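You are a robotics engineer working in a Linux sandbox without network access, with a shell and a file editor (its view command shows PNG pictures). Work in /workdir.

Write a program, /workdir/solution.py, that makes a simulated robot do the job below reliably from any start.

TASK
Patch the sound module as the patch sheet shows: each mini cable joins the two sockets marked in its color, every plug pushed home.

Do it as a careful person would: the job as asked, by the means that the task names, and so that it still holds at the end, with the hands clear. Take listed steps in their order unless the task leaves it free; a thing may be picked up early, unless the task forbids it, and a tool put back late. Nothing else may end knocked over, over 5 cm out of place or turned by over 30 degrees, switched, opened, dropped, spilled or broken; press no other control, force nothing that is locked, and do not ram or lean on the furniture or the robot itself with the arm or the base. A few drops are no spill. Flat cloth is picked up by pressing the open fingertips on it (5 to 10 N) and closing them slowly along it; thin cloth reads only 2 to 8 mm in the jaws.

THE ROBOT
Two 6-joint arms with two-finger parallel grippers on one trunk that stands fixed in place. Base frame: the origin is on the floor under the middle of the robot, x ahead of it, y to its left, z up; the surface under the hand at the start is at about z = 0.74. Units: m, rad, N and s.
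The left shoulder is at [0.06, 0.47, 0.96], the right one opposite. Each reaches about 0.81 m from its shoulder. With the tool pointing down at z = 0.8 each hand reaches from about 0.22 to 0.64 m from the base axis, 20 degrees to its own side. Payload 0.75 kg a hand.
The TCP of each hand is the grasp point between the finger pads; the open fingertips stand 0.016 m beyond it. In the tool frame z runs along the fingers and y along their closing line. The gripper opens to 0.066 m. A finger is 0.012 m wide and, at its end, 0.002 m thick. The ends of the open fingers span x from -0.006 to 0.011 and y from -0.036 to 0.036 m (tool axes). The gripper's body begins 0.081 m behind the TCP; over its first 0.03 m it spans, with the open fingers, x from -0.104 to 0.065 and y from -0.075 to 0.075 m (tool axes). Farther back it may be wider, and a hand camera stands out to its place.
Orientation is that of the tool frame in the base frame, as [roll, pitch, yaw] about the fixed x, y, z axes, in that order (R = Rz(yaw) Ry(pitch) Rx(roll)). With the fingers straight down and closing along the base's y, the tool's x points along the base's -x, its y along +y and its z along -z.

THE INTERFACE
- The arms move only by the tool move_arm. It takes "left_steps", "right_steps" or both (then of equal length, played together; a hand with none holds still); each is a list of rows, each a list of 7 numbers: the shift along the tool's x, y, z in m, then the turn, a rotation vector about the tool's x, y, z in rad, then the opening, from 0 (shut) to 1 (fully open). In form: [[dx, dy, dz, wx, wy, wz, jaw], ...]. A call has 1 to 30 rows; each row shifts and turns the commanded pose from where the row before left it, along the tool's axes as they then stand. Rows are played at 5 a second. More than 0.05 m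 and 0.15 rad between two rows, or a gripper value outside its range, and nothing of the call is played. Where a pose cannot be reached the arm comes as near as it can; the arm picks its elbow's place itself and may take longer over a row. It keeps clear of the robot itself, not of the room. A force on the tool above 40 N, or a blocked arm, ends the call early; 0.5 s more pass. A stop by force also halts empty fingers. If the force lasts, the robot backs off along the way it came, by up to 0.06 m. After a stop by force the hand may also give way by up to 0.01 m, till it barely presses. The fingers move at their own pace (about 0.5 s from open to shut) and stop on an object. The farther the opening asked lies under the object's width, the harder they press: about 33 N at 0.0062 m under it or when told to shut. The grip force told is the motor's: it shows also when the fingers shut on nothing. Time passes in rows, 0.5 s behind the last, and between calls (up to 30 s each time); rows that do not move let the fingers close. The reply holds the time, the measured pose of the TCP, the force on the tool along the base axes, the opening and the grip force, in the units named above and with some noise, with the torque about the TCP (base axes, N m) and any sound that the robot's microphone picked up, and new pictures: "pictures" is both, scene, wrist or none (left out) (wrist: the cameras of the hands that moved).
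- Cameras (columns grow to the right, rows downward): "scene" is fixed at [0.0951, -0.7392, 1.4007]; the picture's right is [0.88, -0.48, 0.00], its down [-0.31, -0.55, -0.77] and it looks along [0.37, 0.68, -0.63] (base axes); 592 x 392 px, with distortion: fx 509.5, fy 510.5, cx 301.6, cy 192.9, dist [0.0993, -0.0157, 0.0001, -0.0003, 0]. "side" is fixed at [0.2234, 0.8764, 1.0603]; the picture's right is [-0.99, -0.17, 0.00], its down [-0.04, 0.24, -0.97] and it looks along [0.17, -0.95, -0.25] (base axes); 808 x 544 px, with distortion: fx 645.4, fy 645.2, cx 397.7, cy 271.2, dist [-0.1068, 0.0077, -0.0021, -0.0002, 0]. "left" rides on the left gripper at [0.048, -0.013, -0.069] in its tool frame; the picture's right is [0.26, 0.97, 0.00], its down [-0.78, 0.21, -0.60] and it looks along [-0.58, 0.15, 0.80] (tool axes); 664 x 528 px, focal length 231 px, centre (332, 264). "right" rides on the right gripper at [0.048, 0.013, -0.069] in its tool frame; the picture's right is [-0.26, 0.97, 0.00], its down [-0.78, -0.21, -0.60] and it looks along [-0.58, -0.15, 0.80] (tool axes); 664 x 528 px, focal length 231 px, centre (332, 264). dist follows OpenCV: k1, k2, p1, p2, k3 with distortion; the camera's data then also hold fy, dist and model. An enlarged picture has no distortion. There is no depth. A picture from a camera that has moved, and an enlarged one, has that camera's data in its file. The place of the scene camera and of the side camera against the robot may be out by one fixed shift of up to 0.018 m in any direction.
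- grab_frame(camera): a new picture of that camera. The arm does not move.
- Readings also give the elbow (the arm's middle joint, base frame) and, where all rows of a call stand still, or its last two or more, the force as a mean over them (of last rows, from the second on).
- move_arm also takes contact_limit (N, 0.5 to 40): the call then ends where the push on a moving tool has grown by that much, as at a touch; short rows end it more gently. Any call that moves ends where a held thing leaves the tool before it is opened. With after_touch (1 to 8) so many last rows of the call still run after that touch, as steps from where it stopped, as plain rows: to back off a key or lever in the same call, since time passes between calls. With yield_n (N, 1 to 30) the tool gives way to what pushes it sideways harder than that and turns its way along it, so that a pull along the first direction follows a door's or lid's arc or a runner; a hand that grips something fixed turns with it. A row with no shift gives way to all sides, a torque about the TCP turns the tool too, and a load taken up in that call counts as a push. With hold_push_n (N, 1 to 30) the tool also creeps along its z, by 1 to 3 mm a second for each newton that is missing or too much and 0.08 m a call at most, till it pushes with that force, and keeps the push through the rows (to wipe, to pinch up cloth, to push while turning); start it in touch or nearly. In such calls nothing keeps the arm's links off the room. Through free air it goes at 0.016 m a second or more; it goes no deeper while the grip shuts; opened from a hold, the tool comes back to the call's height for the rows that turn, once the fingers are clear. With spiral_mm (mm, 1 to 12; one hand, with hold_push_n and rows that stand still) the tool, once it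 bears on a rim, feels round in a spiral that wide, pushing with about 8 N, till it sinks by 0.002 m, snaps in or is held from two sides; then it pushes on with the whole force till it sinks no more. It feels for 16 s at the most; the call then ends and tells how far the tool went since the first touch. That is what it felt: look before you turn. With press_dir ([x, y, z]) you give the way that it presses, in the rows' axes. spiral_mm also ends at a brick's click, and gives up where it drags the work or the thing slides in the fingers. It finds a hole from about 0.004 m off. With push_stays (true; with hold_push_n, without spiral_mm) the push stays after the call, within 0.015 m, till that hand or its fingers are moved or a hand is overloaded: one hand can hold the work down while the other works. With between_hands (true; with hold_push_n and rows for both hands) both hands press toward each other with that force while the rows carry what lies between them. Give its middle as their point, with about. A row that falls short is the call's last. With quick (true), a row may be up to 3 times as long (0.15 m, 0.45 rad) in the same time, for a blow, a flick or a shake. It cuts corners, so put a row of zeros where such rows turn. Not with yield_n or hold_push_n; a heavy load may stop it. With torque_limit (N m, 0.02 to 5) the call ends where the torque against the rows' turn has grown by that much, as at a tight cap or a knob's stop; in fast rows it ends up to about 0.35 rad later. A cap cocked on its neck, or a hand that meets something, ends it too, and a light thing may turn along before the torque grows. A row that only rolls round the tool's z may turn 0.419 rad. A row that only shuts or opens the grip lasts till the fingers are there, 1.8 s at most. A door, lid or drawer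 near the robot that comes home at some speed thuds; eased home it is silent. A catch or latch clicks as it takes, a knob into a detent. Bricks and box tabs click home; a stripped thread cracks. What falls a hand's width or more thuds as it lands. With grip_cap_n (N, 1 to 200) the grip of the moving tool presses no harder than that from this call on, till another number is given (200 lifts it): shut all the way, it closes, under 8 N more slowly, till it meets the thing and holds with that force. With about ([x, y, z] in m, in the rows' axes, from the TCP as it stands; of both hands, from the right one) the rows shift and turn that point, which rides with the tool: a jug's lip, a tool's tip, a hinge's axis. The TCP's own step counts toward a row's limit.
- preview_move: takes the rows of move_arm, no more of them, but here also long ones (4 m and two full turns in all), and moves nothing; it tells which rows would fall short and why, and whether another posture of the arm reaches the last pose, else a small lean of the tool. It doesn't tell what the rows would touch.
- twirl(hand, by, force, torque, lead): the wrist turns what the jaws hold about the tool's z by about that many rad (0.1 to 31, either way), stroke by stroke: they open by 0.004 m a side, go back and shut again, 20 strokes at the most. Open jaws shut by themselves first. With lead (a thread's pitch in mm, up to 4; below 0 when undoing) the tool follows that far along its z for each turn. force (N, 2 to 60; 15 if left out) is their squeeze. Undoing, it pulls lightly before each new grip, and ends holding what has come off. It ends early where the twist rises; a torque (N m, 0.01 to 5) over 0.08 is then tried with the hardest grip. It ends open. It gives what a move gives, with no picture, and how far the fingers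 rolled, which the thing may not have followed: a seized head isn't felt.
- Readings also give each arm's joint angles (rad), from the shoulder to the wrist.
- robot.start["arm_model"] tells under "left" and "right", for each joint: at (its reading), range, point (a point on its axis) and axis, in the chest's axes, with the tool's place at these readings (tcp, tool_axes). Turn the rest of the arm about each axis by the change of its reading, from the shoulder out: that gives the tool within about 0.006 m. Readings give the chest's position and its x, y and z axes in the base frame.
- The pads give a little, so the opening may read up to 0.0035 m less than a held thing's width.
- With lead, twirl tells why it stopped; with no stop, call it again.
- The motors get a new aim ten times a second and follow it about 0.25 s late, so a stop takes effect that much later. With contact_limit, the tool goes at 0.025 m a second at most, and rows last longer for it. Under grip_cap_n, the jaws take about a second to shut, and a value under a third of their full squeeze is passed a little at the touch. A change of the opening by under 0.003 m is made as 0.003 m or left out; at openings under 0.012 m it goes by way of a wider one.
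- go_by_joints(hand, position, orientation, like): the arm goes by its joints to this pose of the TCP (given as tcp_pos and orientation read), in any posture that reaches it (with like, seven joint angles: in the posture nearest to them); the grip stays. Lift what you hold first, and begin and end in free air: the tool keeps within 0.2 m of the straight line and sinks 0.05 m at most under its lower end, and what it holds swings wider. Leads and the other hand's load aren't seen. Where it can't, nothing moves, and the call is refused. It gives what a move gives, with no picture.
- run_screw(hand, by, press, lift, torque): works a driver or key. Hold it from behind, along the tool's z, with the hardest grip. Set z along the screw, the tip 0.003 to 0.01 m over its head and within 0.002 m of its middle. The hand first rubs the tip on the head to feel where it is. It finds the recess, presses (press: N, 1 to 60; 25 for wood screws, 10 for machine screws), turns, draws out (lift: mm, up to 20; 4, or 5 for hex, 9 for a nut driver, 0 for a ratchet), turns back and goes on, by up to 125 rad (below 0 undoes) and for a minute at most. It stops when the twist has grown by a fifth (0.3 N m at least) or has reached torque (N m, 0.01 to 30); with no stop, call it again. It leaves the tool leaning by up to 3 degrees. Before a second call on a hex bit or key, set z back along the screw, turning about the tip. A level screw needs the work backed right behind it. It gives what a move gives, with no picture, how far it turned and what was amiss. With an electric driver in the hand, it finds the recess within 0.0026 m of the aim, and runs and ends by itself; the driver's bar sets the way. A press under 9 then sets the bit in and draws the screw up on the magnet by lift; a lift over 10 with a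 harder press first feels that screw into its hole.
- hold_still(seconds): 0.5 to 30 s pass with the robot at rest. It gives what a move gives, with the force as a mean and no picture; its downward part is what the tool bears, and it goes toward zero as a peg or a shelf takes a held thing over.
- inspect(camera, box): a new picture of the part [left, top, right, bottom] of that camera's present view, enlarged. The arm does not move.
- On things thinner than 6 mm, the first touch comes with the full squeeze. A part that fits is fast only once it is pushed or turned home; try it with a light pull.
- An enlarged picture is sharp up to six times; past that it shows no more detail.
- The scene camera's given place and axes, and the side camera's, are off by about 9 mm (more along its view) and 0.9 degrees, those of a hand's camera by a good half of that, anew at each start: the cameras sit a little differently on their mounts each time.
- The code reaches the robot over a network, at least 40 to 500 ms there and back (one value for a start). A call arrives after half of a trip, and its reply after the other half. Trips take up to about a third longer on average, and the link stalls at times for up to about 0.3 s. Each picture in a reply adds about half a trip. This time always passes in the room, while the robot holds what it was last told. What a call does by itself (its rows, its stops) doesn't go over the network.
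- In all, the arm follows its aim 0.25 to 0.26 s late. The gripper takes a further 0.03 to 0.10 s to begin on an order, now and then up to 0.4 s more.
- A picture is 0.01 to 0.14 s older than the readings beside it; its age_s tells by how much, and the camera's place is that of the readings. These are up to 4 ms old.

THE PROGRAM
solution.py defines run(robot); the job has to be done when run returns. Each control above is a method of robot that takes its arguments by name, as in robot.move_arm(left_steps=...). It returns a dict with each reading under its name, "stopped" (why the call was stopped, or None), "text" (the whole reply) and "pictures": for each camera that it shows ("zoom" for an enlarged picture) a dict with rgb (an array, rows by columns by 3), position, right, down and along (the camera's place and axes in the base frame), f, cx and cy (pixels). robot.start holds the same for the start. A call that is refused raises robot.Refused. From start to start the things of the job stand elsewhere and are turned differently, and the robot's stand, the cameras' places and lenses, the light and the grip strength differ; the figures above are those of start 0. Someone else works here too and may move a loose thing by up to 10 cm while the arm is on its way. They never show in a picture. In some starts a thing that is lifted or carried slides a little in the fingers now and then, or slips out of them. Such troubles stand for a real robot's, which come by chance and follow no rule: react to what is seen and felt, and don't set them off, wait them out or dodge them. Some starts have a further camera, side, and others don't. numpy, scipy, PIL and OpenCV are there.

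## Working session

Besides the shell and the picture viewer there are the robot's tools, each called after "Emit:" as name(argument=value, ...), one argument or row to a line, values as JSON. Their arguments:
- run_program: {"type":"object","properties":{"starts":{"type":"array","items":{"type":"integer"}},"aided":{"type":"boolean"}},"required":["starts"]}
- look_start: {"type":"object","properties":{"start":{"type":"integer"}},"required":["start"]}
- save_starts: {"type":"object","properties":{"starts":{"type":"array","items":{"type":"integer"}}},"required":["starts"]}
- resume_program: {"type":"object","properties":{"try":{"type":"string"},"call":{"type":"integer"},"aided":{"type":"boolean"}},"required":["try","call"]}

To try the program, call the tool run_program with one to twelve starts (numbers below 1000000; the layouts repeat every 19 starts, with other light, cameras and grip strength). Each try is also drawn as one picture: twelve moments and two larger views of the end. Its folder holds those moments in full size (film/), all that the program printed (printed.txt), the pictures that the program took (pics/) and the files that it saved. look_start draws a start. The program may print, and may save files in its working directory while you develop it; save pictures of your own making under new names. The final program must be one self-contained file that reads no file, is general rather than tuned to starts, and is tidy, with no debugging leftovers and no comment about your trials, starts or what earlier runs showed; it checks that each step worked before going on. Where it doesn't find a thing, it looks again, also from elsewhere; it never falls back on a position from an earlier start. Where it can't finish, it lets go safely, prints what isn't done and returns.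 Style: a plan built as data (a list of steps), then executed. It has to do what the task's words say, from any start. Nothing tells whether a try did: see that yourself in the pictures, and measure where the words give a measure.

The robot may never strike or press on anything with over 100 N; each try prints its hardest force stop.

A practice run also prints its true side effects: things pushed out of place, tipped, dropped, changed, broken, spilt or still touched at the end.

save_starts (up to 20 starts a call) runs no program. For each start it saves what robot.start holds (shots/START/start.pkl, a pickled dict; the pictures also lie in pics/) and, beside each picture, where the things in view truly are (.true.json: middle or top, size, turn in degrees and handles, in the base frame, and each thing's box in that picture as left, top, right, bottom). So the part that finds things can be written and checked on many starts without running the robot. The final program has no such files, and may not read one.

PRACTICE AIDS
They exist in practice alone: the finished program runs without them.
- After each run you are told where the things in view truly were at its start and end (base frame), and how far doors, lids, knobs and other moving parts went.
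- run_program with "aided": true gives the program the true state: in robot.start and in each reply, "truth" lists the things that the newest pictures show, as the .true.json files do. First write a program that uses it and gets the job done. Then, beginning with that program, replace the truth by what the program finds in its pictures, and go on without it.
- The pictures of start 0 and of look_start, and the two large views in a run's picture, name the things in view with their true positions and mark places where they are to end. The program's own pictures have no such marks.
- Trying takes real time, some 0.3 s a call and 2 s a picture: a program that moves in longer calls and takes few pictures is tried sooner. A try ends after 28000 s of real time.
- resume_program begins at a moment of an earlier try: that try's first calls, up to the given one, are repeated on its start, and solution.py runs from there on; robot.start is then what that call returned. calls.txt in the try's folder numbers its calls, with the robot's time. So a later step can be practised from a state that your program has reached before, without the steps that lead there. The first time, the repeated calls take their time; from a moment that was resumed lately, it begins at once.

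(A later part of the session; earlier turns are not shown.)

```bash
cd /workdir && cat src/i_hold.py
```

```text
# ------------------------------------------------------------- holding plugs

class Hold:
    """A way to hold a plug.

    angle is that between the fingers and the pin, which leans toward the camera; the fingers
    meet the axis so far back from the pin's tip, and so deep along their own length.
    """

    def __init__(self, angle, back, depth):
        self.angle, self.back = np.asarray(angle), back
        self.point = np.array([FINGER_MIDDLE, 0, FINGER_END - depth])

    def tool(self, plug, closing):
        """Tool poses that hold the plug so, once fingers that close along the given directions have squared it."""
        axis, angle = unit(plug[:3, 2] - (closing @ plug[:3, 2])[..., None] * closing), self.angle[..., None]
        z = axis * np.cos(angle) + np.cross(axis, closing) * np.sin(angle)
        axes = np.stack(np.broadcast_arrays(np.cross(closing, z), closing, z), -1)
        return frame(axes, on_axis(plug, self.back) - axes @ self.point)

    def plug(self):
        """The plug's frame in the tool frame."""
        return plug_frame(self.point, about(Y, self.angle)[:, 2], self.back)


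# Holds for plugging in; the flatter ones reach farther.
INSERTS = [Hold(angle * DEG, 0.030, 0.009) for angle in (48, 51.5, 55)]
# A hold that keeps the fingers clear of a cable that curls behind its plug.
BY_THE_FRONT = Hold(75 * DEG, 0.021, 0.008)
PICK_DEPTH, NARROW, ONE_PLUG = 0.0038, 0.024, (0.006, 0.0115)
CABLE, HANGING_Z, CLOSE = 0.3, 1.0, 0.025
# How far the hand leans to swivel a plug on the table, and how much farther till its housing is just clear of the table.
SWIVEL_TILT, FURTHER_TILT = 43 * DEG, 5 * DEG
PIVOT, HOUSING = np.array([(FINGER_MIDDLE, 0, FINGER_END - PICK_DEPTH), (-0.104, 0, -0.1)])
DRAWN_IN = np.array([0.001, 0, -0.002])  # how closing fingers shift a hanging plug
# How far from its expected place a held plug is searched for, in the tool frame: along, across and out of the
# fingers' plane; and how far turned in and out of that plane.
GRIP_RANGES = np.array([0.01, 0.008, 0.002, 0.55, 0.3])
LEEWAY = 1.25  # the misfit that is put up with where gripping anew would cost much


class Grip:
    """What a hand holds: a cable's colour and the plug's frame in the tool frame."""

    def __init__(self, colour, plug):
        self.colour, self.plug = colour, plug
        self.unseen = self.failures = 0
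        self.socket = None  # the socket that the pin is in
        self.evaded = []  # for each try that the cable's other plug has evaded, the way that the hand leant
        self.forget_sightings()

    def forget_sightings(self):
        self.bearings, self.ranges = collections.deque(maxlen=3), collections.deque(maxlen=9)
        self.merit = 0.0  # that of the clearest sighting
        self.landed = False  # once the tip has touched the panel, touch tells its range better than sight

    def note(self, plug, merit, eye):
        """Take in one more sighting of the plug's ends. A picture tells their bearings well, but their ranges badly."""
        ends = on_axis(plug, np.array([0, BARREL_END])) - eye
        self.bearings.append(unit(ends))
        if not (self.landed and len(self.ranges) > 2):
            self.ranges.append(length(ends))
        tip, rear = eye + unit(np.median(self.bearings, 0)) * np.median(self.ranges, 0)[:, None]
        self.plug, self.merit = plug_frame(tip, unit(tip - rear)), max(self.merit, merit)

    def angle(self):
        """The angle between the fingers and the pin."""
        return np.arctan2(self.plug[0, 2], self.plug[2, 2])

    def reach(self):
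        """How far back from the pin's tip the fingers meet the plug's axis, and how deep along their own length."""
        back = (self.plug[0, 3] - FINGER_MIDDLE) / max(self.plug[0, 2], 0.1)
        return back, FINGER_END - on_axis(self.plug, back)[2]

    def misfit(self, side):
        """How far the plug is from sitting as it should for entering a socket; up to 1 will do."""
        back, depth = self.reach()
        return 0.3 * self.failures + max(
            abs(depth - 0.011) / 0.012, abs(back - 0.03) / 0.01, abs(self.angle() / DEG - 48) / 18, abs(self.plug[1, 2]) / 0.3,
            (0.026 - clearance(self.plug, side)) / 0.02, 0.72 * np.sqrt(self.unseen))

    def firm(self, side):
        """Whether the plug can be pushed home as it is held."""
        return self.reach()[1] > 0.005 and clearance(self.plug, side) > PIN + 0.005


def clearance(held, side):
    """How far the whole hand stays behind the tip of a held plug."""
    spheres = hand_spheres(side, 2 * BARREL_RADIUS)
    return ((held[:3, 3] - spheres[:, :3]) @ held[:3, 2] - spheres[:, 3]).min()


def upright(held, point, back, headings):
    """Tool poses, toward the headings, that have a held plug pin down through point, so far back from its tip."""
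    axes = aligning(held[:3, 2], -Z)
    axes = about(Z, headings - np.arctan2(axes[1, 2], axes[0, 2])) @ axes
    return frame(axes, point - axes @ on_axis(held, back))


def leant(pose, angle):
    """A pose for swivelling with the hand leant farther, about its fingertips; or less far, about its housing."""
    centre = PIVOT if angle > 0 else HOUSING
    return pose @ frame(about(Y, angle), centre) @ shift(-centre)


def facing(plug):
    """A frame at the plug's middle with x along its pin and z toward the origin, as far as that goes."""
    middle, x = on_axis(plug, PLUG_MIDDLE), plug[:3, 2]
    y = unit(np.cross(x, middle))
    return frame(np.transpose([x, y, np.cross(x, y)]), middle)


def fit_grip(arm, picture):
    """Measure in a picture how the plug sits in the fingers; tells whether it was seen."""
    grip, tool = arm.grip, inverse(arm.mount)
    along, across = about(Y, grip.angle())[:, [2, 0]].T
    ranges = GRIP_RANGES[:, None] * [along, across, Y, across, Y] @ tool[:3, :3].T
    likeness, before = picture.likeness(grip.colour), tool @ grip.plug
    plug, merit = fit_plug(picture, likeness, before, ranges)
    gain = merit - plug_merits(picture, softened(picture, likeness, before), before[:3, 3], before[:3, 2])
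    g = arm.mount @ plug; b = (g[0, 3] - FINGER_MIDDLE) / max(g[0, 2], 0.1); print('   grip', round(merit, 2), 'gain', round(gain, 2), 'back', round(b * 1e3, 1), 'depth', round((FINGER_END - on_axis(g, b)[2]) * 1e3, 1), np.degrees(np.arctan2(g[:2, 2], g[2, 2])).round(1))  # DEV
    if merit < 0.72:
        return False
    if gain > 0.25 + 0.5 * max(0, grip.merit - merit):  # it has moved
        grip.forget_sightings()
    if merit > grip.merit - 0.2:  # else it is partly hidden
        grip.note(arm.mount @ plug, merit, arm.mount[:3, 3])
    grip.unseen = 0
    return True


def covered(picture, points, colours):
    """For points in the base frame, whether the picture shows one of the colours there."""
    pixels = picture.pixel(carry(inverse(picture.pose), points))
    return picture.shows(pixels) & (np.max([sample(picture.likeness(colour), pixels) for colour in colours], 0) > 0.6)


def flanks(picture, plug, backs):
    """How much of the table is covered by cables to the left and to the right of a lying plug, so far back from its tip."""
    along, aside = combinations(np.linspace(-0.008, 0.008, 13), np.arange(0.0075, 0.017, 0.001))
    places, aside = on_axis(plug, np.add.outer(backs, along)) - 0.003 * Z, np.outer(aside, unit(np.cross(Z, plug[:3, 2])))
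    return np.array([covered(picture, places + sign * aside, COLOURS).mean(-1) for sign in (1, -1)])


class Handling:
    """Picks a cable up and passes its ends between the hands till both hold them fit to plug in."""

    def __init__(self, rig, survey):
        self.rig, self.survey, self.world, self.arms = rig, survey, rig.world, rig.arms
        self.partings = collections.Counter()  # for each colour, how often its plugs were parted from their neighbours
        self.picks = collections.Counter()  # for each colour and arm, how often that arm has gone for it

    def glimpse(self, arm, colour, plug, spread, hanging):
        """The plugs that one picture shows around the expected one, the nearest first."""
        middle = on_axis(plug, PLUG_MIDDLE)
        picture = self.rig.look(arm, middle, 2 * spread + 0.06)
        plane, eye = picture.pose @ facing(inverse(picture.pose) @ plug), picture.pose[:3, 3]
        search = LYING_NEAR if not hanging else HANGING_ANYWHERE if spread > 0.04 else HANGING_NEAR
        seen = plugs_in(picture, colour, plane, spread, search)
        seen = [plug for plug in seen if length(np.cross(unit(on_axis(plug, PLUG_MIDDLE) - eye), middle - eye)) < 1.3 * spread]
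        return sorted(seen, key=lambda plug: length(on_axis(plug, PLUG_MIDDLE) - middle))

    def sight(self, arm, colour, plug, spreads, hanging=True):
        """The plug that is expected about there, as the hand sees it now; what a wide look finds is looked at closely."""
        for spread in spreads:
            for seen in self.glimpse(arm, colour, plug, spread, hanging)[:2]:
                closer = self.glimpse(arm, colour, seen, CLOSE, hanging) if spread > 0.05 and hanging else [seen]
                if closer:
                    return closer[0]
            print('   not seen', spread)  # DEV
            self.rig.wait(1)
        raise Trouble(f"the {colour} plug is not where it was expected")

    def note_grip(self, arm, colour, hold):
        """Check that the shut fingers hold one plug, and note it."""
        print('   shut', round(arm.opening, 4), arm.force)  # DEV
        if not ONE_PLUG[0] < arm.opening < ONE_PLUG[1]:
            raise Trouble(f"the {arm.name} hand did not get the {colour} plug alone")
        arm.grip = Grip(colour, hold.plug())

    def shut(self, arm, colour, hold):
        self.rig.set_jaw(arm, 0)
        self.note_grip(arm, colour, hold)

    def look_at_grip(self, arm):
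        return self.rig.look(arm, carry(arm.pose, on_axis(arm.grip.plug, 0.022)), 0.07)

    def see_grip(self, arm):
        """Measure the grip in a close picture; tells whether the plug was seen, and counts the times that it was not."""
        arm.grip.unseen += 1
        return fit_grip(arm, self.look_at_grip(arm))

    def let_go(self, arm):
        arm.grip = None
        self.rig.set_jaw(arm, NARROW)

    # ---- picking a cable off the table

    def pick_options(self, picture, colour, plug):
        """For each hand its best way to pick a lying plug, as (cost, arm, plug, hold, pose).

        No cable should lie under the fingers, nor across the plug, least of all ahead of the fingers.
        """
        rolls, angles, backs = combinations(np.arange(-30, 31, 10) * DEG, np.arange(75, 126, 10) * DEG, np.linspace(0.0215, 0.0305, 4))
        flat = plug_frame(on_axis(plug, PLUG_MIDDLE), level(plug[:3, 2]), PLUG_MIDDLE)
        poses = Hold(angles, backs, PICK_DEPTH).tool(flat, about(flat[:3, 2], rolls) @ np.cross(flat[:3, 2], Z))
        clutter = flanks(picture, plug, backs).mean(0)
        along = np.arange(0.002, 0.07, 0.001)
        crossed = covered(picture, on_axis(plug, along) + 0.004 * Z, set(COLOURS) - {colour})
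        burden = (crossed * np.where(along < backs[:, None] + 0.008, 3, 1)).max(1)
        for arm in self.arms:
            joints, margin = arm.solve(poses)
            costs = (3 * (angles - 85 * DEG) ** 2 + 8 * rolls ** 2 + 200 * abs(backs - 0.0245)
                     + 5 * np.tanh(8 * clutter) + burden + length(plug[:3, 3] - arm.shoulder)
                     + crowding(self.world.gaps(arm, joints, NARROW)[:, 1:] - 0.003, 0.025).sum(1)
                     + cramp(np.minimum(margin, arm.solve(shift(0.06 * Z) @ poses)[1]))
                     + self.rig.whim * self.rig.chance.normal())
            best = costs.argmin()
            print('      option', arm.name, costs[best].round(1), clutter[best].round(2), burden[best]) if costs[best] < 9 else 0  # DEV
            yield costs[best], arm, plug, Hold(angles[best], backs[best], PICK_DEPTH), poses[best]

    def pick(self, colour, handicap=lambda arm: 0):
        """Find a loose plug and pick it up, swivelled in the grip for plugging in; handicap is a cost for either arm."""
        self.world.hanging = None
        for picture, plugs in self.survey.search(colour):
            options = [option for plug in plugs for option in self.pick_options(picture, colour, plug)]
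            cost, arm, plug, hold, pose = min(options, key=lambda option: option[0] + handicap(option[1]) + 3 * self.picks[colour, option[1]])
            print('   pick', [round(float(o[0]), 2) for o in options], arm.name, plug[:3, 3].round(3), np.degrees(hold.angle).round(), hold.back)  # DEV
            if cost < 17:
                break
        else:
            raise Trouble(f"no {colour} plug was found within reach")
        left, right = flanks(picture, plug, np.array([hold.back]))[:, 0]
        may_part = self.partings[colour] < 3 and not self.world.over_module(on_axis(plug, PLUG_END), 0.01)
        print('   flanks', round(left, 2), round(right, 2))  # DEV
        if (may_part and max(left, right) > 0.75) or (not self.go_down(arm, colour, plug, hold, pose, NARROW) and may_part):
            self.part(arm, colour, plug, 1 if left > right else -1)
            return self.pick(colour, handicap)
        self.picks[colour, arm] += 1
        self.rig.set_jaw(arm, 0, grip_cap_n=14)
        if arm.opening > ONE_PLUG[1]:
            self.pass_over_neighbour(arm)
        place = carry(arm.pose, hold.point)
        self.rig.straight(arm, shift(0.01 * Z) @ arm.pose, pace=0.35)
        self.note_grip(arm, colour, hold)
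        self.draw_forward(arm, level(plug[:3, 2]))

        def clutter(places):
            around = places[:, None] + 0.004 * np.array(list(itertools.product(range(-3, 4), range(-3, 4), [-1])))
            own = covered(picture, around, [colour]) & (length(places - on_axis(plug, hold.back))[:, None] > 0.015)
            return 3 * np.tanh(8 * (covered(picture, around, set(COLOURS) - {colour}) | own).mean(1))

        self.swivel(arm, self.resting(arm, place, clutter))

    def go_down(self, arm, colour, plug, hold, pose, opening):
        """Bring the fingers, opened so far, down to the table at a lying plug; tells whether they got there."""
        other = self.rig.other(arm)
        arm.jaw = opening / FULL_OPENING
        self.rig.route({arm: arm.solve(shift(0.05 * Z) @ pose)[0], other: other.home})
        return self.touch_down(arm, self.come_over(arm, colour, plug, hold, 0.005 if opening else 0.0022) + 0.002)

    def part(self, arm, colour, plug, side):
        """Put the shut fingers down between a plug's cable and what lies close beside it (1: to its left), and open them."""
        self.partings[colour] += 1
        if arm.pose[2, 3] < PANEL_Z:
            self.rig.straight(arm, shift(0.04 * Z) @ arm.pose)
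        angles = np.arange(75, 126, 10) * DEG
        behind = Hold(angles, PLUG_END + 0.008, PICK_DEPTH)
        behind.point += 0.0045 * side * Y
        poses = behind.tool(plug, unit(np.cross(plug[:3, 2], Z)))
        joints = self.rig.cheapest(arm, poses, abs(angles - 90 * DEG) + cramp(arm.solve(shift(0.06 * Z) @ poses)[1]), "the plugs")
< truncated lines 274-303 >
...lour} plug")

    def touch_down(self, arm, distance):
        """Lower the fingertips till they rest lightly on the table; tells whether they got there."""
        goal = arm.pose[2, 3] - distance
        self.rig.press(arm, shift(np.outer((0.4, 0.8, 1, 1), -distance * Z)) @ arm.pose, (0, 1, 2, -2))
        print('   touch', round(distance * 1e3, 1), 'short', round((arm.pose[2, 3] - goal) * 1e3, 1), arm.pose[2, 3].round(4), arm.force)  # DEV
        return arm.pose[2, 3] - goal < 0.0095

    def pass_over_neighbour(self, arm):
        """Another cable is caught beside the plug: narrow the fingers above it, so that they come down inside it."""
        low = arm.pose
        print('   neighbour', round(arm.opening, 4))  # DEV
        self.rig.set_jaw(arm, 0.018)
        for _ in range(4):
            if arm.pose[2, 3] < low[2, 3] + 0.0035:
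                self.rig.straight(arm, shift(0.0055 * Z) @ low)
        self.rig.set_jaw(arm, 0.0115)
        self.touch_down(arm, arm.pose[2, 3] - low[2, 3] + 0.002)
        self.rig.set_jaw(arm, 0)

    def resting(self, arm, place, clutter=lambda places: 0):
        """A pose near a place in which the held plug lies on the table and the hand leans over its cable.

        Other places are taken only near the module, where the table surely is.
        """
        grid = np.transpose(combinations(np.arange(-0.13, 0.08, 0.02), np.arange(-0.34, 0.35, 0.02), [0]))
        places = np.vstack([place, self.world.panel[:3, 3] + grid]) * (1, 1, 0) + (TABLE_Z + 0.005) * Z
        costs = (15 * length(places - place) + clutter(places) + 99 * self.world.over_module(places, 0.018)
                 + 80 * (self.rig.tether([places] * 2) + 0.02 - CABLE_REACH).clip(0))
        which, headings = combinations(np.argsort(costs)[:70], np.arange(0, 360, 15) * DEG)
        axes = attitude(headings, SWIVEL_TILT, np.pi)
        poses = frame(axes, places[which] - axes @ PIVOT)
        joints, margins = arm.solve(np.array([poses, retracted(poses, 0.03), leant(poses, FURTHER_TILT)]))
        gaps = self.world.gaps(arm, joints)[..., 1:].min((0, 2))
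        costs = (costs[which] + 0.8 * abs(joints[0] - arm.joints)[:, 3:].sum(1) + np.where(gaps > 0.006, 0, np.inf)
                 + 2 * cramp(margins.min(0)))
        j = self.rig.cheapest(arm, poses, costs, "a free place on the table"); k = length(joints[0] - j).argmin(); print('   resting', (places[which[k]] - place).round(3), round(headings[k] / DEG), round(costs[k], 1), (j - arm.joints).round(1), gaps[k].min().round(3))  # DEV
        return arm.links(self.rig.cheapest(arm, poses, costs, "a free place on the table"))[0]

    def press_rear(self, arm, poses, forces):
        """Press the held plug on the table through these poses; tells whether it has turned far enough."""
        self.rig.press(arm, poses, forces)
        print('   swivel', (carry(arm.pose, PIVOT)[2] - TABLE_Z).round(4), np.degrees(np.arccos(-arm.pose[2, 2])).round(1), arm.force)  # DEV
        arm.grip.forget_sightings()
        return self.see_grip(arm) and clearance(arm.grip.plug, arm.side) > 0.012

    def swivel(self, arm, pose):
        """Press the rear of the lightly held plug on the table, so that it turns between the fingers; then grip it hard."""
        self.rig.route({arm: arm.solve(retracted(pose, 0.03))[0]})
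        arm.grip.plug = frame(about(Y, 60 * DEG - arm.grip.angle()), PIVOT) @ shift(-PIVOT) @ arm.grip.plug
        landing = blend(arm.pose, pose, np.array([0.3, 0.6, 0.8, 1]))
        leaning = blend(pose, leant(pose, FURTHER_TILT), np.array([0, 0.4, 0.7, 1, 1]))
        if not self.press_rear(arm, np.vstack([landing, leaning]), (0, 0, 1, 3, 3, 3, 3, 3, 0)):
            # Fingertips that touch down early leave room to lean farther; otherwise the housing has touched first.
            pose, way = shift(-0.002 * Z) @ arm.pose, 1 if carry(arm.pose, PIVOT)[2] > TABLE_Z + 0.0115 else -1
            for angle in way * np.array([3.5, 6, -3.5]) * DEG:
                if self.press_rear(arm, blend(arm.pose, leant(pose, angle), np.array([0.3, 0.6, 0.8, 1, 1, 1])), (1, 3, 3, 3, 3, 0)):
                    break
        self.rig.straight(arm, shift(0.03 * Z) @ arm.pose, pace=0.5)
        self.rig.set_jaw(arm, 0, grip_cap_n=200)

    def lift(self, arm):
        """Raise the held end, as nearly straight up as the arm can, till the cable hangs clear.

        The hand first turns its cable's side inward: later, with its fingers level, that turn would wind the cable round them.
        """
        outward = level(arm.pose[:3, 3] - arm.shoulder)
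        turns, pitches, reaches = combinations(np.arange(-30, 31, 15) * DEG, np.arange(0, 131, 10) * DEG, np.arange(-0.15, 0.151, 0.03))
        axes = attitude(np.arctan2(outward[1], outward[0]) + turns, pitches, arm.side * 80 * DEG)
        for height in (TABLE_Z + 0.18, HANGING_Z + 0.27):
            if height > arm.pose[2, 3] + 0.04:
                poses = frame(axes, (*arm.pose[:2, 3], height) + np.outer(reaches, outward))
                self.rig.route({arm: self.rig.cheapest(arm, poses, pitches + abs(turns) + 15 * abs(reaches), "up")})

    def pick_up(self, colour):
        """Pick a cable up by one plug, and lift it till the other one hangs free."""
        self.pick(colour)
        self.lift(self.rig.holders()[0])

    # ---- taking the hanging end

    def middle(self, taker=None):
        """Where the hands meet: over the module, so that a cable that slips lands within reach; a little toward the taker."""
        return np.array([np.clip(self.world.panel[0, 3] - 0.07, 0.31, 0.41), 0.02 * taker.side if taker else 0, HANGING_Z])

    def presenting(self, arm):
        """Joints that hold the cable's end so that its other plug hangs in the middle.

        One finger is above the other, so a pull cannot swivel the plug, and the cable leaves on the robot's side.
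        """
        turns, pitches, rolls = combinations(np.arange(20, 101, 10) * DEG, np.arange(50, 101, 10) * DEG, np.arange(60, 106, 15) * DEG)
        axes = attitude(-arm.side * turns, pitches, arm.side * rolls)
        cable_end = self.middle(self.rig.other(arm)) + (CABLE + 0.01) * Z + 0.02 * axes @ arm.grip.plug[:3, 2]
        poses = frame(axes, cable_end - axes @ on_axis(arm.grip.plug, PLUG_END))
        costs = 0.5 * abs(turns - 60 * DEG) + abs(pitches - 80 * DEG) + abs(rolls - 90 * DEG)
        return self.rig.cheapest(arm, poses, costs, "the middle", further=lambda joints: 0.5 * abs(joints - arm.joints).max(1))

    def letting_hang(self, arm, hanging):
        """Joints that hold the plug pin down at a place."""
        outward, turns = level(hanging - arm.shoulder), np.arange(-70, 71, 10) * DEG
        poses = upright(arm.grip.plug, hanging, PLUG_MIDDLE, np.arctan2(outward[1], outward[0]) + turns)
        costs = abs(turns) + 3 * cramp(arm.solve(shift(-0.06 * Z) @ np.array([poses, retracted(poses, 0.07)]))[1].min(0))
        return self.rig.cheapest(arm, poses, costs, "the middle", further=lambda joints: 0.3 * abs(joints - arm.joints).max(1))

    def approach(self, arm, plug, hold, distance, inertia):
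        """Joints that stand a distance short of holding a hanging plug, with the hand clear of its cable.

        The cable has to pass on the hand's inner side, or it would catch on the housing once the hands are level.
        """
        other = self.rig.other(arm)
        turns, leans = combinations(np.arange(-70, 71, 10) * DEG, np.arange(-35, 36, 7) * DEG)
        sideways = unit(np.cross(-plug[:3, 2], about(Z, turns) @ level(plug[:3, 3] - arm.shoulder)))
        poses = hold.tool(plug, np.cos(leans)[:, None] * sideways + np.outer(np.sin(leans), plug[:3, 2]))
        body = hand_spheres(arm.side, FULL_OPENING)[:BODY_SPHERES]
        centres = body[:, :3] @ np.swapaxes(poses[:, :3, :3], 1, 2) + poses[:, None, :3, 3]
        rear = on_axis(plug, 0.065)
        cable = np.vstack([np.linspace(rear, end, 20) for end in (self.middle(arm) + CABLE * Z, rear + 0.2 * Z, on_axis(plug, 0.14))])
        gaps = (length(centres[:, :, None] - cable) - body[:, 3:]).min((1, 2))
        postures, margin = arm.solve(poses)
        costs = (7 * (1 - gaps / 0.065).clip(0) ** 2 + 3 * leans ** 2 + 3 * (arm.side * leans < -0.01) + 0.5 * turns ** 2
                 + 2 * cramp(margin / 1.3) + 3 * cramp((postures[:, 2] - JOINT_LOW[2]) / 2.8)
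                 + sum(3 * (1 - length(poses[:, :3, 0] - way) / 0.7).clip(0) for way in other.grip.evaded[-2:]))

        def further(joints):
            near = arm.solve(retracted(arm.links(joints)[0], -distance))[0]
            gaps = gap_between((arm, other), (np.array([joints, near]), other.joints)).min(0)
            return inertia * abs(joints - arm.joints).max(1) + 5 * crowding(gaps, 0.05)

        j = self.rig.cheapest(arm, retracted(poses, distance), costs, "the hanging plug", further=further); k = abs(arm.solve(retracted(poses, distance))[0] - j).sum(1).argmin(); print('   approach', round(turns[k] / DEG), round(leans[k] / DEG), round(gaps[k], 3), j.round(2), plug[:3, 3].round(3), plug[:3, 2].round(2)); return j  # DEV
        return self.rig.cheapest(arm, retracted(poses, distance), costs, "the hanging plug", further=further)

    def come_round(self, arm, colour, plug, hold):
        """By sight, bring the open fingers round a hanging plug."""
        first, dodges = plug, 0
        for tries in range(8):
            before, plug = plug, self.sight(arm, colour, plug, (CLOSE, 0.045, 0.08))
            dodges += tries > 1 and length(on_axis(plug, hold.back) - on_axis(before, hold.back)) > 0.011
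            if dodges > 1 or length(plug[:3, 2] - first[:3, 2]) > 30 * DEG:
                raise Trouble(f"the {arm.name} hand pushes the {colour} plug away")
            offset = carry(inverse(arm.pose), on_axis(plug, hold.back)) + DRAWN_IN - hold.point
            pose = hold.tool(plug, arm.pose[:3, 1]) @ shift(DRAWN_IN)
            turn = length(rotation_vector(inverse(arm.pose) @ pose)) if tries < 4 else 0
            misses = offset @ about(Y, hold.angle) / (0.003, 0.007, 0.0035)
            print('   home', (offset @ about(Y, hold.angle) * 1e3).round(1), round(turn / DEG, 1), plug[:3, 2].round(2), arm.force)  # DEV
            if max(length(misses), turn / (4 * DEG)) < max(1, 0.3 * tries + 0.1):
                return
            if turn < 2.5 * DEG:
                pose = arm.pose @ shift(offset)
            if length(offset) > 0.04 or abs(offset[1]) > arm.opening / 2 - 0.012:
                pose = retracted(pose, 0.022)
            self.rig.straight(arm, pose, pace=0.45)
        raise Trouble(f"the {arm.name} hand does not get round the {colour} plug")

    def let_hang(self, taker, holder):
        """Bring the taker's end down and let it hang; tells where its plug then is."""
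        self.spread()
        self.rig.route({holder: self.presenting(holder), taker: self.letting_hang(taker, self.middle(taker) + 0.03 * Z)})
        plug = shift(-0.02 * Z) @ taker.pose @ taker.grip.plug
        taker.grip, holder.grip.evaded = None, []
        self.rig.set_jaw(taker, FULL_OPENING)
        self.rig.straight(taker, retracted(taker.pose, 0.08))
        return self.sight(taker, holder.grip.colour, plug_frame(on_axis(plug, PLUG_MIDDLE), -Z, PLUG_MIDDLE), (0.06, 0.12))

    def find_hanging(self, taker, holder, hold):
        """Hold the cable up in the middle and find its free plug; a curled cable hangs less far down."""
        taker.jaw = 1.0
        for rise, distance in ((0, 0.14), (0.09, 0.17), (0, 0.22)):
            plug = plug_frame(self.middle(taker) + rise * Z, -Z, PLUG_MIDDLE)
            goals = {} if rise or distance > 0.2 else {holder: self.presenting(holder)}
            self.rig.route({**goals, taker: self.approach(taker, plug, hold, distance, 0 if goals else 0.4)}, floor=HANGING_Z + 0.22)
            self.rig.wait(1.5)
            with contextlib.suppress(Trouble):
                return self.sight(taker, holder.grip.colour, plug, (0.08, 0.14))
            self.rig.check_grips()
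        raise Trouble("the cable's free plug was not seen")

    def take_hanging(self, taker, hold):
        """Let the cable hang from the other hand, and take its free end."""
        holder = self.rig.other(taker)
        grip, top = holder.grip, self.middle(taker) + CABLE * Z
        if len(grip.evaded) % 3 == 2 and not taker.grip:
            hold = BY_THE_FRONT
        self.world.hanging = box_along(self.middle(taker), top, 0.02)
        plug = self.let_hang(taker, holder) if taker.grip else self.find_hanging(taker, holder, hold)
        self.world.hanging = box_along(plug[:3, 3], top, 0.015)
        self.rig.route({taker: self.approach(taker, plug, hold, 0.08, 0.4)})
        grip.evaded.append(taker.pose[:3, 0])
        self.come_round(taker, grip.colour, plug, hold)
        self.shut(taker, grip.colour, hold)
        grip.evaded, self.world.hanging = [], None
        self.rig.straight(taker, shift(0.04 * Z + 0.03 * level(taker.shoulder - taker.pose[:3, 3])) @ taker.pose)
        self.see_grip(taker)

    def spread(self):
        """Hold both ends side by side, with their pins down."""
        goals, turns = {}, np.arange(10, 81, 10) * DEG
        for arm in self.arms:
            held = arm.grip.plug if arm.grip.misfit(arm.side) < LEEWAY else INSERTS[0].plug()
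            poses = upright(held, self.middle() + (0, 0.1 * arm.side, 0.08), PLUG_MIDDLE, -arm.side * turns)
            goals[arm] = self.rig.cheapest(arm, poses, abs(turns - 45 * DEG), "the middle")
        self.rig.route(goals)

    def put_down(self):
        """Lay a held cable on the table: beside the module, or in front of it once its other end is plugged in."""
        if len(self.rig.holders()) == 2 and not any(arm.grip.socket for arm in self.arms):
            with contextlib.suppress(Trouble):
                self.spread()
        for arm in sorted(self.rig.holders(), key=lambda arm: arm.pose[2, 3]):
            colour, other = arm.grip.colour, self.rig.other(arm)
            if not (arm.grip.socket or other.grip):
                place = arm.pose[:3, 3] * (1, 1, 0) + TABLE_Z * Z
                if colour not in self.world.entered.values():
                    # The free plug lands far back, and the cable is laid from there toward the robot.
                    far, place = (self.world.panel[:3, 3] + (x, 0.29 * arm.side, TABLE_Z - PANEL_Z) for x in (0.08, -0.07))
                    self.lift(arm)
                    self.rig.route({arm: self.survey.view(arm, far, 0.36), other: other.home})
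                with contextlib.suppress(Trouble):
                    pose = self.resting(arm, place)
                    self.rig.route({arm: arm.solve(retracted(pose, 0.03))[0], other: other.home})
                    self.rig.straight(arm, retracted(pose, 0.01), pace=0.4)
            self.rig.dropped[colour] = arm.pose[:3, 3]
            self.let_go(arm)
            self.rig.withdraw(arm, 0.06)
```

```bash
cd /workdir && cat src/g_rig.py src/f_world.py src/h_survey.py
```

```text
# ------------------------------------------------------------ moving, looking

ROW_SHIFT, ROW_TURN, CALL_ROWS = 0.047, 0.142, 28
CABLE_REACH = 0.21
# How far a way may be bowed up, bowed inward, and drawn toward the straight line.
DETOURS = sorted(itertools.product((0, 0.03, 0.07, 0.12, -0.04), (0, 0.04, 0.08, 0.13), (0, 0.06)), key=length)


def row_sizes(aims):
    """For each step of the arms' joint commands, its size as a share of what one row may have."""
    steps = np.array([arm.steps(aim) for arm, aim in aims.items()])
    return np.maximum(length(steps[..., :3]) / ROW_SHIFT, length(steps[..., 3:]) / ROW_TURN).max(0)


def resampled(track, way, marks):
    return np.transpose([np.interp(marks, way, joint) for joint in track.T])


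class Rig:
    """Both arms: straight moves, routes around obstacles, pushes, grips and pictures."""

    def __init__(self, robot, world):
        self.robot, self.world = robot, world
        self.arms = [Arm(name, robot.start) for name in HANDS]
        self.dropped = {}  # for each colour, where its cable was let go or lost
        self.time, self.snapped = 0.0, False  # the robot's time, and whether a plug has been heard to snap in
        self.chance, self.whim = np.random.default_rng(0), 0.0  # after trouble, choices vary a little

    def other(self, arm):
        return self.arms[arm is self.arms[0]]

    def holders(self):
        return [arm for arm in self.arms if arm.grip]

    def read(self, reply):
        self.time, self.snapped = reply["time"], self.snapped or "snap" in reply["text"]
        for arm in self.arms:
            arm.read(reply)
        return reply

    def check_grips(self):
        lost = [arm for arm in self.arms if arm.grip and arm.opening < 0.004]
        for arm in lost:
            colour, arm.grip = arm.grip.colour, None
            self.dropped[colour] = arm.pose[:3, 3]
        if lost:
            raise Trouble(f"the {colour} cable slipped out of the {lost[0].name} hand")

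    def command(self, aims, free=False, **options):
        """One call of move_arm through joint commands for some arms; returns its reply. Free moves touch nothing."""
        before = {arm: arm.joints for arm in aims}
        way = np.r_[0, np.cumsum(np.floor(row_sizes(aims) / 1.04) + 1)]  # a step that is too long is split
        aims = {arm: resampled(aim, way, np.arange(way[-1] + 1)) for arm, aim in aims.items()}
        rows = {arm.name + "_steps": [[*row, arm.jaw] for row in arm.steps(aim).tolist()] for arm, aim in aims.items()}
        reply = self.read(self.robot.move_arm(**rows, **options))
        short = re.search(r"out of reach.*?row (\d+)", reply["text"])
        for arm, aim in aims.items():
            aim = aim[:int(short[1])] if short else aim
            arm.lead = np.zeros(6) if reply["stopped"] else aim[-1] - arm.joints
            if free and not reply["stopped"]:
                arm.follow(before[arm], aim)
        return {**reply, "short": bool(short)}

    def play(self, tracks, pace=0.85, eased=False, **options):
        """Play joint tracks of equal length, one for each moving arm.

        pace is the share of full speed. An eased move starts and ends softly, so that cables swing little.
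        With a contact limit, tells whether a touch ended the move.
        """
        aims = {arm: arm.aims(track) for arm, track in tracks.items()}
        way = np.r_[0, np.cumsum(row_sizes(aims) + 1e-9)]
        rows = way[-1] / pace * (np.pi / 2 if eased else 1)
        calls = int(rows / CALL_ROWS) + 1
        shares = np.linspace(0, 1, int(rows / calls) + 2)
        for done in range(calls):
            marks = way[-1] * (done + (np.sin(shares * np.pi / 2) ** 2 if eased else shares)) / calls
            reply = self.command({arm: resampled(aim, way, marks) for arm, aim in aims.items()}, free=True, **options)
            astray = max(abs(arm.lead).max() for arm in aims)
            for arm in aims:
                arm.lead = arm.lead.clip(-arm.play(arm.joints), arm.play(arm.joints))
            self.check_grips()
            if reply["stopped"] and "contact_limit" in options:
                return True
            if reply["stopped"] or reply["short"] or astray > 0.1:
                raise HeldUp(f"a move ended early ({reply['stopped'] or 'it fell short'})")
        return False

    def track(self, arm, poses):
        """Joints through poses that begin near the present one."""
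        joints, margin = arm.solve(poses)
        if margin.min() < min(-0.12, arm.solve(arm.pose)[1] - 0.03) or abs(np.diff([arm.joints, *joints], axis=0)).max() > 0.6:
            raise Trouble(f"the {arm.name} hand cannot go straight there")
        return joints

    def straight(self, arm, pose, pace=0.6, **options):
        """Move the tool along a straight line."""
        return self.play({arm: self.track(arm, blend(arm.pose, pose, np.linspace(0, 1, 13)[1:]))}, pace, **options)

    def withdraw(self, arm, distance):
        """Draw the hand back along its fingers; where it lacks room, more upward or toward its shoulder."""
        rises, inward = combinations(np.array([0, 0.5, 1, 2, 6]), np.array([0, 1, 3]))
        ways = np.outer(rises, Z) + np.outer(inward, unit(arm.shoulder - arm.pose[:3, 3])) - arm.pose[:3, 2]
        poses = shift(distance * unit(ways)) @ arm.pose
        joints, margin = arm.solve(poses)
        other = self.other(arm)
        gaps = np.c_[self.world.gaps(arm, joints), gap_between((arm, other), (joints, other.joints))]
        costs = 0.2 * np.sqrt(rises) + 0.8 * np.sqrt(inward) + crowding(gaps, 0.025).sum(1) + (1 - margin / 0.05).clip(0) ** 2
        self.straight(arm, poses[costs.argmin()], pace=0.4)

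    def nudge(self, arm, turns, free=True):
        """Turn the shoulder and the wrist from where they stand by each row of turns; the other joints relax."""
        aims = arm.aims(arm.joints + turns)
        aims[1:] = np.where(SHOULDER + WRIST, aims[1:], arm.joints)
        if self.command({arm: aims}, free)["stopped"]:
            raise Trouble(f"the {arm.name} hand has met something")
        self.check_grips()

    def press(self, arm, poses, forces):
        """Go through poses, one a row, with the joints wound up to push straight down with these forces."""
        aims = arm.aims(self.track(arm, poses)) + np.outer([0, *forces], arm.give(-Z))
        reply = self.command({arm: aims})
        if reply["short"]:
            self.set_jaw(arm, arm.jaw * FULL_OPENING)
        self.check_grips()
        return reply

    def tether(self, places):
        """The length spanned by a cable that is held at both ends, for the hands at these places."""
        ends = [place for arm, place in zip(self.arms, places) if arm.grip]
        held = [arm.grip.colour for arm in self.arms if arm.grip]
        ends += [self.world.socket(socket) + 0.02 * Z for socket, colour in self.world.entered.items() if [colour] == held]
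        return length(ends[0] - ends[1]) if len(ends) == 2 else np.zeros(len(places[0]))

    def way(self, arm, goal, detour, floor):
        """The way to joint angles with a detour: its joints, its places, and its lack of room."""
        parts = np.linspace(0, 1, 25)
        joints = arm.joints + np.outer(parts, goal - arm.joints)
        poses = arm.links(joints)[0]
        if any(detour):
            up, inward, straighter = detour
            places = poses[:, :3, 3]
            bow = np.sin(np.pi * parts)[:, None] ** 0.7 * (up * Z + inward * level(arm.shoulder - places))
            swing = places - np.linspace(places[0], places[-1], len(parts))
            poses = shift(bow - swing * min(1, straighter / (length(swing).max() + 1e-9))) @ poses
            joints, margin = arm.solve(poses)
            if margin.min() < min(0, margin[0]) - 0.02 or abs(np.diff(joints, axis=0)).max() > 0.45:
                return joints, poses[:, :3, 3], np.inf
        lack = shortfall(self.world.gaps(arm, joints), 0.035) + shortfall(poses[:, 2, 3] - floor, 0)
        if self.world.hanging and not arm.grip:
            lack += 0.3 * shortfall(self.world.gaps(arm, joints, boxes=[self.world.hanging]), 0.035)
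        return joints, poses[:, :3, 3], lack

    def ways(self, goals, floor):
        """The joint tracks to goals with the least detours that leave room, and their lack of room."""
        way = functools.cache(lambda arm, detour: self.way(arm, goals.get(arm, arm.joints), detour, floor))
        choices = itertools.product(*(DETOURS if arm in goals else DETOURS[:1] for arm in self.arms))
        least, best = np.inf, None
        for detours in sorted(choices, key=lambda detours: length(detours).sum()):
            tracks, places, lacks = zip(*map(way, self.arms, detours))
            # A cable between the hands must not be drawn taut, nor get so slack that a loop of it catches on them.
            span = self.tether(places)
            lack = sum(lacks) + shortfall(CABLE_REACH - span, 0) + 0.2 * all(arm.grip for arm in self.arms) * shortfall(span, 0.19)
            if lack < least:
                lack += shortfall(gap_between(self.arms, tracks), 0.04)
            if lack < least:
                least, best = lack, tracks
            if least < 0.003:
                break
        return {arm: track[1:] for arm, track in zip(self.arms, best) if arm in goals}, least

    def route(self, goals, floor=0.0):
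        """Move arms to joint goals, clear of things and above a floor; together, or else one after the other."""
        tracks, lack = self.ways(goals, floor)
        if lack > 0.015 and len(goals) == 2:
            for first in self.arms:
                postures = [goals[arm] if arm is first else arm.joints for arm in self.arms]
                places = [arm.links(joints)[0][None, :3, 3] for arm, joints in zip(self.arms, postures)]
                early, early_lack = self.ways({first: goals[first]}, floor)
                if early_lack < 0.01 and gap_between(self.arms, postures) > 0.04 and self.tether(places) < CABLE_REACH + 0.02:
                    self.play(early, eased=bool(first.grip))
                    tracks, lack = self.ways(goals, floor)
                    break
        if lack > 0.035:
            raise Trouble("there is no clear way for the hands")
        with self.retracing(tracks):
            self.play(tracks, eased=any(arm.grip for arm in goals))

    @contextlib.contextmanager
    def retracing(self, tracks):
        """If the arms are held up on these tracks, take them a little way back; all the way if a cable joins them."""
        try:
            yield
        except HeldUp:
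            reached = np.argmin(sum(length(track - arm.joints) for arm, track in tracks.items()))
            first = 0 if len(self.holders()) == 2 else max(0, reached - 5)
            self.play({arm: track[first:reached + 1][::-1] for arm, track in tracks.items()}, pace=0.5)
            raise

    def cheapest(self, arm, poses, costs, what, room=0.03, further=lambda joints: 0):
        """The joints of the reachable pose that costs least, obstacles and further costs included."""
        joints, margin = arm.solve(poses)
        costs = costs + cramp(margin) + self.whim * self.chance.normal(size=len(margin))
        best = np.argsort(costs)[:150]
        costs = costs[best] + 2 * crowding(self.world.gaps(arm, joints[best]), room).sum(-1) + further(joints[best])
        if costs.min() == np.inf:
            raise Trouble(f"the {arm.name} hand cannot reach {what}")
        return joints[best[costs.argmin()]]

    def wait(self, seconds):
        self.read(self.robot.hold_still(seconds=seconds))
        self.check_grips()

    def set_jaw(self, arm, opening, **options):
        """Open or shut the fingers where the hand stands, with the joints relaxed."""
        arm.jaw = opening / FULL_OPENING
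        self.command({arm: np.array([arm.joints + arm.lead, arm.joints])}, **options)

    def look(self, arm, target=None, size=0.0):
        """A picture from the hand, enlarged to about size metres around a target; fingers marked as hidden."""
        if target is None:
            picture = Picture(self.robot.grab_frame(camera=arm.name)["pictures"][arm.name])
        else:
            point, lens = carry(inverse(arm.pose @ arm.mount), target), arm.lens
            half = lens.size / 2 * min(1, size * lens.focus / max(point[2], 0.05) / lens.size[1])
            middle = np.clip(lens.pixel(point), half, lens.size - half)
            box = np.r_[middle - half, middle + half].round().astype(int).tolist()
            picture = Picture(self.robot.inspect(camera=arm.name, box=box)["pictures"]["zoom"])
            for sign in [-arm.side] if arm.grip else [-1, 1]:
                picture.hide(carry(inverse(arm.mount), finger_corners(arm.opening, sign)))
        picture.pose = arm.pose @ arm.mount
        return picture


def cramp(margin):
    """A cost for postures near the joints' limits; infinite beyond them."""
    return np.where(margin > 0, (1 - margin / 0.25).clip(0) ** 2, np.inf)


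# ------------------------------------------------------------------ obstacles

# The robot's deck and the arms' bases, as poses and half sizes.
BODY = [(shift((0, 0, 0.735)), (0.17, 0.65, 0.1))] + [(shift((0.06, y, 0.92)), (0.08, 0.08, 0.09)) for y in (-0.47, 0.47)]
MODULE_MIDDLE, MODULE_HALF = np.array([(-0.009, 0, -0.025), (0.092, 0.166, 0.025)])


class World:
    """What is known of the room: boxes for the arms to keep clear of."""

    def __init__(self):
        self.panel = self.sheet = None
        self.wiring = {}  # for each colour, the two sockets that it is to join
        self.entered = {}  # for each socket that has a pin in it, the plug's colour
        self.seated = set()  # the sockets whose plugs are pushed home
        self.hanging = None  # a box round the cable that hangs from a hand, while the other one is after it

    def place_panel(self, sightings):
        turn = np.mean([rotation_vector(panel)[2] for panel in sightings])
        self.panel = frame(about(Z, turn), [*np.mean(sightings, 0)[:2, 3], PANEL_Z])

    def forget(self, socket):
        """Note that a socket is empty again."""
        del self.entered[socket]
        self.seated.discard(socket)

    def socket(self, socket):
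        return carry(self.panel, PANEL.dot(socket))

    def over_module(self, places, margin):
        return (abs(carry(inverse(self.panel), places)[..., :2] - MODULE_MIDDLE[:2]) < MODULE_HALF[:2] + margin).all(-1)

    def plug_box(self, socket):
        return frame(self.panel[:3, :3], self.socket(socket) + 0.024 * Z), (0.005, 0.005, 0.024)

    def boxes(self, standing=None):
        """Poses and half sizes: the table, the robot's body, the module, its plugs and the sheet."""
        boxes = [(shift((0.7, 0, TABLE_Z - 0.1)), (0.6, 1.5, 0.1))] + BODY
        if self.panel is not None:
            boxes += [(self.panel @ shift(MODULE_MIDDLE), MODULE_HALF),
                      (self.panel @ shift((0.052, 0.048, 0.009)), (0.011, 0.083, 0.009))]
            boxes += [self.plug_box(socket) for socket in (self.entered if standing is None else standing)]
        if self.sheet is not None:
            half = (SHEET_TOP - SHEET_FOOT) / 2
            boxes.append((self.sheet @ shift((SHEET_FOOT + half, 0, -0.1)), (half + 0.01, SHEET_SIDE + 0.015, 0.11)))
        return boxes

    def gaps(self, arm, joints, opening=None, boxes=None):
        """For each posture, the arm's gap to each box (last axis); negative where they overlap."""
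        centres, radii = arm.spheres(joints, opening)
        gaps = []
        for pose, half in boxes or self.boxes():
            beyond = abs((centres - pose[:3, 3]) @ pose[:3, :3]) - half
            gaps.append((length(beyond.clip(0)) + beyond.max(-1).clip(None, 0) - radii).min(-1))
        return np.stack(gaps, -1)


def box_along(a, b, radius):
    return frame(aligning(Z, unit(b - a)), (a + b) / 2), (radius, radius, length(b - a) / 2)


def crowding(gaps, room):
    """A cost that grows as gaps fall below room, and steeply where things overlap."""
    return (1 - gaps / room).clip(0) ** 2 + 300 * (-0.003 - gaps).clip(0)


def gap_between(arms, postures):
    """The least gap between the two arms, for each pair of postures."""
    (a, a_radii), (b, b_radii) = (arm.spheres(joints) for arm, joints in zip(arms, postures))
    return (length(a[..., :, None, :] - b[..., None, :, :]) - a_radii[:, None] - b_radii).min((-1, -2))


def shortfall(gaps, wanted):
    """How far gaps along a way fall below what is wanted, or below what its two ends have."""
    return max(0, (np.minimum(wanted, np.minimum(gaps[0], gaps[-1])) - gaps).max())


# ------------------------------------------------------------- finding things

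def levelled(camera, board, slope=0.0):
    """A board's pose in the base frame, with the tilt error of the camera's pose taken out."""
    seen = camera @ board
    up = seen[:3, :3] @ (np.sin(slope), 0, np.cos(slope))
    return shift(camera[:3, 3]) @ frame(aligning(up, Z)) @ shift(-camera[:3, 3]) @ seen


# How a plug is searched for: how far it may be turned in its expected plane and tilted out of it, how much nearer
# it may be than that plane, and the least merit that convinces.
Search = collections.namedtuple("Search", "swing tilt scales merit")
LYING_ANYWHERE, LYING_NEAR = Search(np.pi, 0.12, (1, 1.2), 0.8), Search(36 * DEG, 0.04, (0.85, 1, 1.18), 0.74)
HANGING_ANYWHERE = Search(72 * DEG, 0.5, (0.5, 0.64, 0.8, 1, 1.25, 1.55), 0.76)
HANGING_NEAR = Search(36 * DEG, 0.4, (0.85, 1, 1.18), 0.84)


def plugs_in(picture, colour, plane, spread, search):
    """Plugs of a colour in a picture, as frames in the base frame, the most convincing first."""
    likeness, plane = picture.likeness(colour), inverse(picture.pose) @ plane
    fits = [fit_plug(picture, likeness, plug, view_ranges(plug, 0.2 * length(plug[:3, 3]), search.tilt))
            for plug in spot_plugs(picture, likeness, plane, spread, search.swing, search.scales)]
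    plugs_in.last = fits  # DEV
    least = max([search.merit] + [merit - 0.2 for _, merit in fits])
    return [picture.pose @ plug for plug, merit in sorted(fits, key=lambda fit: -fit[1]) if merit > least]


class Survey:
    """Finds the module, the sheet and the loose cables with the hands' cameras."""

    def __init__(self, rig):
        self.rig, self.world, self.arms = rig, rig.world, rig.arms
        self.lying = {}

    def view(self, arm, target, distance, pitch=0.0):
        """Joints that point the hand at a target from a distance, near the wished pitch."""
        turns, tilts, rolls, ways = combinations(np.arange(-90, 91, 15) * DEG, np.arange(-15, 46, 7.5) * DEG,
                                                 np.arange(-90, 91, 30) * DEG, distance * np.array([1, 1.2, 1.45]))
        poses = frame(attitude(turns, pitch + tilts, rolls), target) @ shift(np.outer(-ways, Z) - 0.02 * X)
        wished = attitude(0, pitch)
        costs = 3 * length(poses[:, :3, 2] - wished[:, 2]) + length(poses[:, :3, 0] - wished[:, 0]) + 2 * ways / distance
        return self.rig.cheapest(arm, poses, costs, "a view", room=0.06)

    def find_module(self):
        """Find the panel from above, and see where each camera sits on its hand."""
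        guess, panels, unseen = shift((0.43, 0, PANEL_Z)), [], list(self.arms)
        for pitch, x in ((8, 0.32), (-5, 0.3), (25, 0.34), (15, 0.26)):
            self.rig.route({arm: arm.solve(frame(attitude(0, pitch * DEG), (x, 0.13 * arm.side, 1.1)))[0]
                            for arm in self.arms})
            for arm in self.arms:
                picture = self.rig.look(arm)
                mount = find_mount([picture, arm.lens], arm.mount, arm.opening) if arm in unseen else None
                if mount is not None:
                    arm.mount = mount
                    unseen.remove(arm)
                camera = arm.pose @ arm.mount
                panel = PANEL.find(picture, inverse(camera) @ guess, 0.17)
                if panel is not None:
                    panels.append(levelled(camera, panel))
            if len(panels) >= 2 and not unseen:
                break
        if unseen or not panels or np.ptp(panels, axis=0)[:3, 3].max() > 0.06:
            raise Trouble("the module was not seen clearly")
        self.world.place_panel(panels)

    def read_sheet(self):
        """Find the sheet behind the module and read which sockets each colour joins."""
        guess = frame(about(Y, -SHEET_SLOPE), self.world.panel[:3, 3] + (0.22, 0, 0.135))
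        self.world.sheet = guess @ shift(0.04 * Z)
        for arm in sorted(self.arms, key=lambda arm: -arm.side * guess[1, 3]) * 2:
            other = self.rig.other(arm)
            self.rig.route({arm: self.view(arm, guess[:3, 3], 0.36, 60 * DEG), other: other.home})
            picture = self.rig.look(arm, guess[:3, 3] - 0.02 * Z, 0.46)
            sheet = SHEET.find(picture, inverse(picture.pose) @ guess, 0.13)
            if sheet is None:
                continue
            guess = levelled(picture.pose, sheet, SHEET_SLOPE)
            guess[2, 3] = TABLE_Z - SHEET_FOOT * np.sin(SHEET_SLOPE)
            self.world.sheet = guess
            discs = picture.pixel(carry(sheet, SHEET.dots[:, None] + 0.004 * about(Z, np.arange(6))[..., 0]))
            if not (picture.shows(discs) & picture.clear(discs)).all():
                continue
            shares = {colour: sample(picture.likeness(colour), discs).mean(1) for colour in COLOURS}
            wiring = {colour: [socket for socket, part in zip(SOCKETS, share) if part > 0.6]
                      for colour, share in shares.items() if share.max() > 0.6}
            if wiring and all(len(sockets) == 2 for sockets in wiring.values()):
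                self.world.wiring = wiring
                return
        raise Trouble("the patch sheet could not be read")

    def places(self):
        """Places to search: beside the module first, then all around it and on it."""
        return [carry(self.world.panel, (x, y, TABLE_Z - PANEL_Z))
                for x, y in ((-0.05, 0.3), (-0.05, -0.3), (-0.15, 0.2), (-0.15, -0.2), (-0.15, 0), (0.08, 0.27),
                             (0.08, -0.27), (-0.14, 0.42), (-0.14, -0.42), (0.03, 0.45), (0.03, -0.45), (0, 0.08), (0, -0.08))]

    def note_plugs(self, picture, colour, place, spread):
        """The loose plugs of a colour that lie around a place; remembers where they are."""
        plugs, eye = plugs_in(picture, colour, shift([*place[:2], TABLE_Z + 0.008]), spread, LYING_ANYWHERE), picture.pose[:3, 3]
        for socket in set(self.world.wiring[colour]) & set(self.world.entered):
            standing = self.world.socket(socket) + 0.015 * Z
            plugs = [plug for plug in plugs if length(np.cross(unit(on_axis(plug, PLUG_MIDDLE) - eye), standing - eye)) > 0.025]
        if plugs:
            self.lying[colour] = np.mean([on_axis(plug, PLUG_MIDDLE) for plug in plugs[:2]], 0)
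        return plugs[:2]

    def find_cables(self):
        """Look at the table on both sides of the module and note where the plugs lie."""
        places = dict(zip(self.arms, self.places()))
        self.rig.route({arm: self.view(arm, place, 0.3, 5 * DEG) for arm, place in places.items()})
        for arm, place in places.items():
            picture = self.rig.look(arm, place, 0.46)
            for colour in self.world.wiring:
                self.note_plugs(picture, colour, place, 0.24)

    def search(self, colour):
        """Look for a cable where it fell or last lay, then all around; yields pictures and the plugs in them."""
        known = [self.rig.dropped.pop(colour, None), self.lying.get(colour)]
        for place in [place for place in known if place is not None] + self.places():
            place = np.array([*place[:2], TABLE_Z])
            arm = min(self.arms, key=lambda arm: length(place - arm.shoulder))
            other = self.rig.other(arm)
            arm.jaw, other.jaw, arm.grip, other.grip = 1.0, 1.0, None, None
            self.rig.route({arm: self.view(arm, place, 0.22 if self.world.over_module(place, 0.03) else 0.15), other: other.home})
            picture = self.rig.look(arm, place, 0.26)
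            plugs = self.note_plugs(picture, colour, place, 0.16)
            if plugs:
                yield picture, plugs
```

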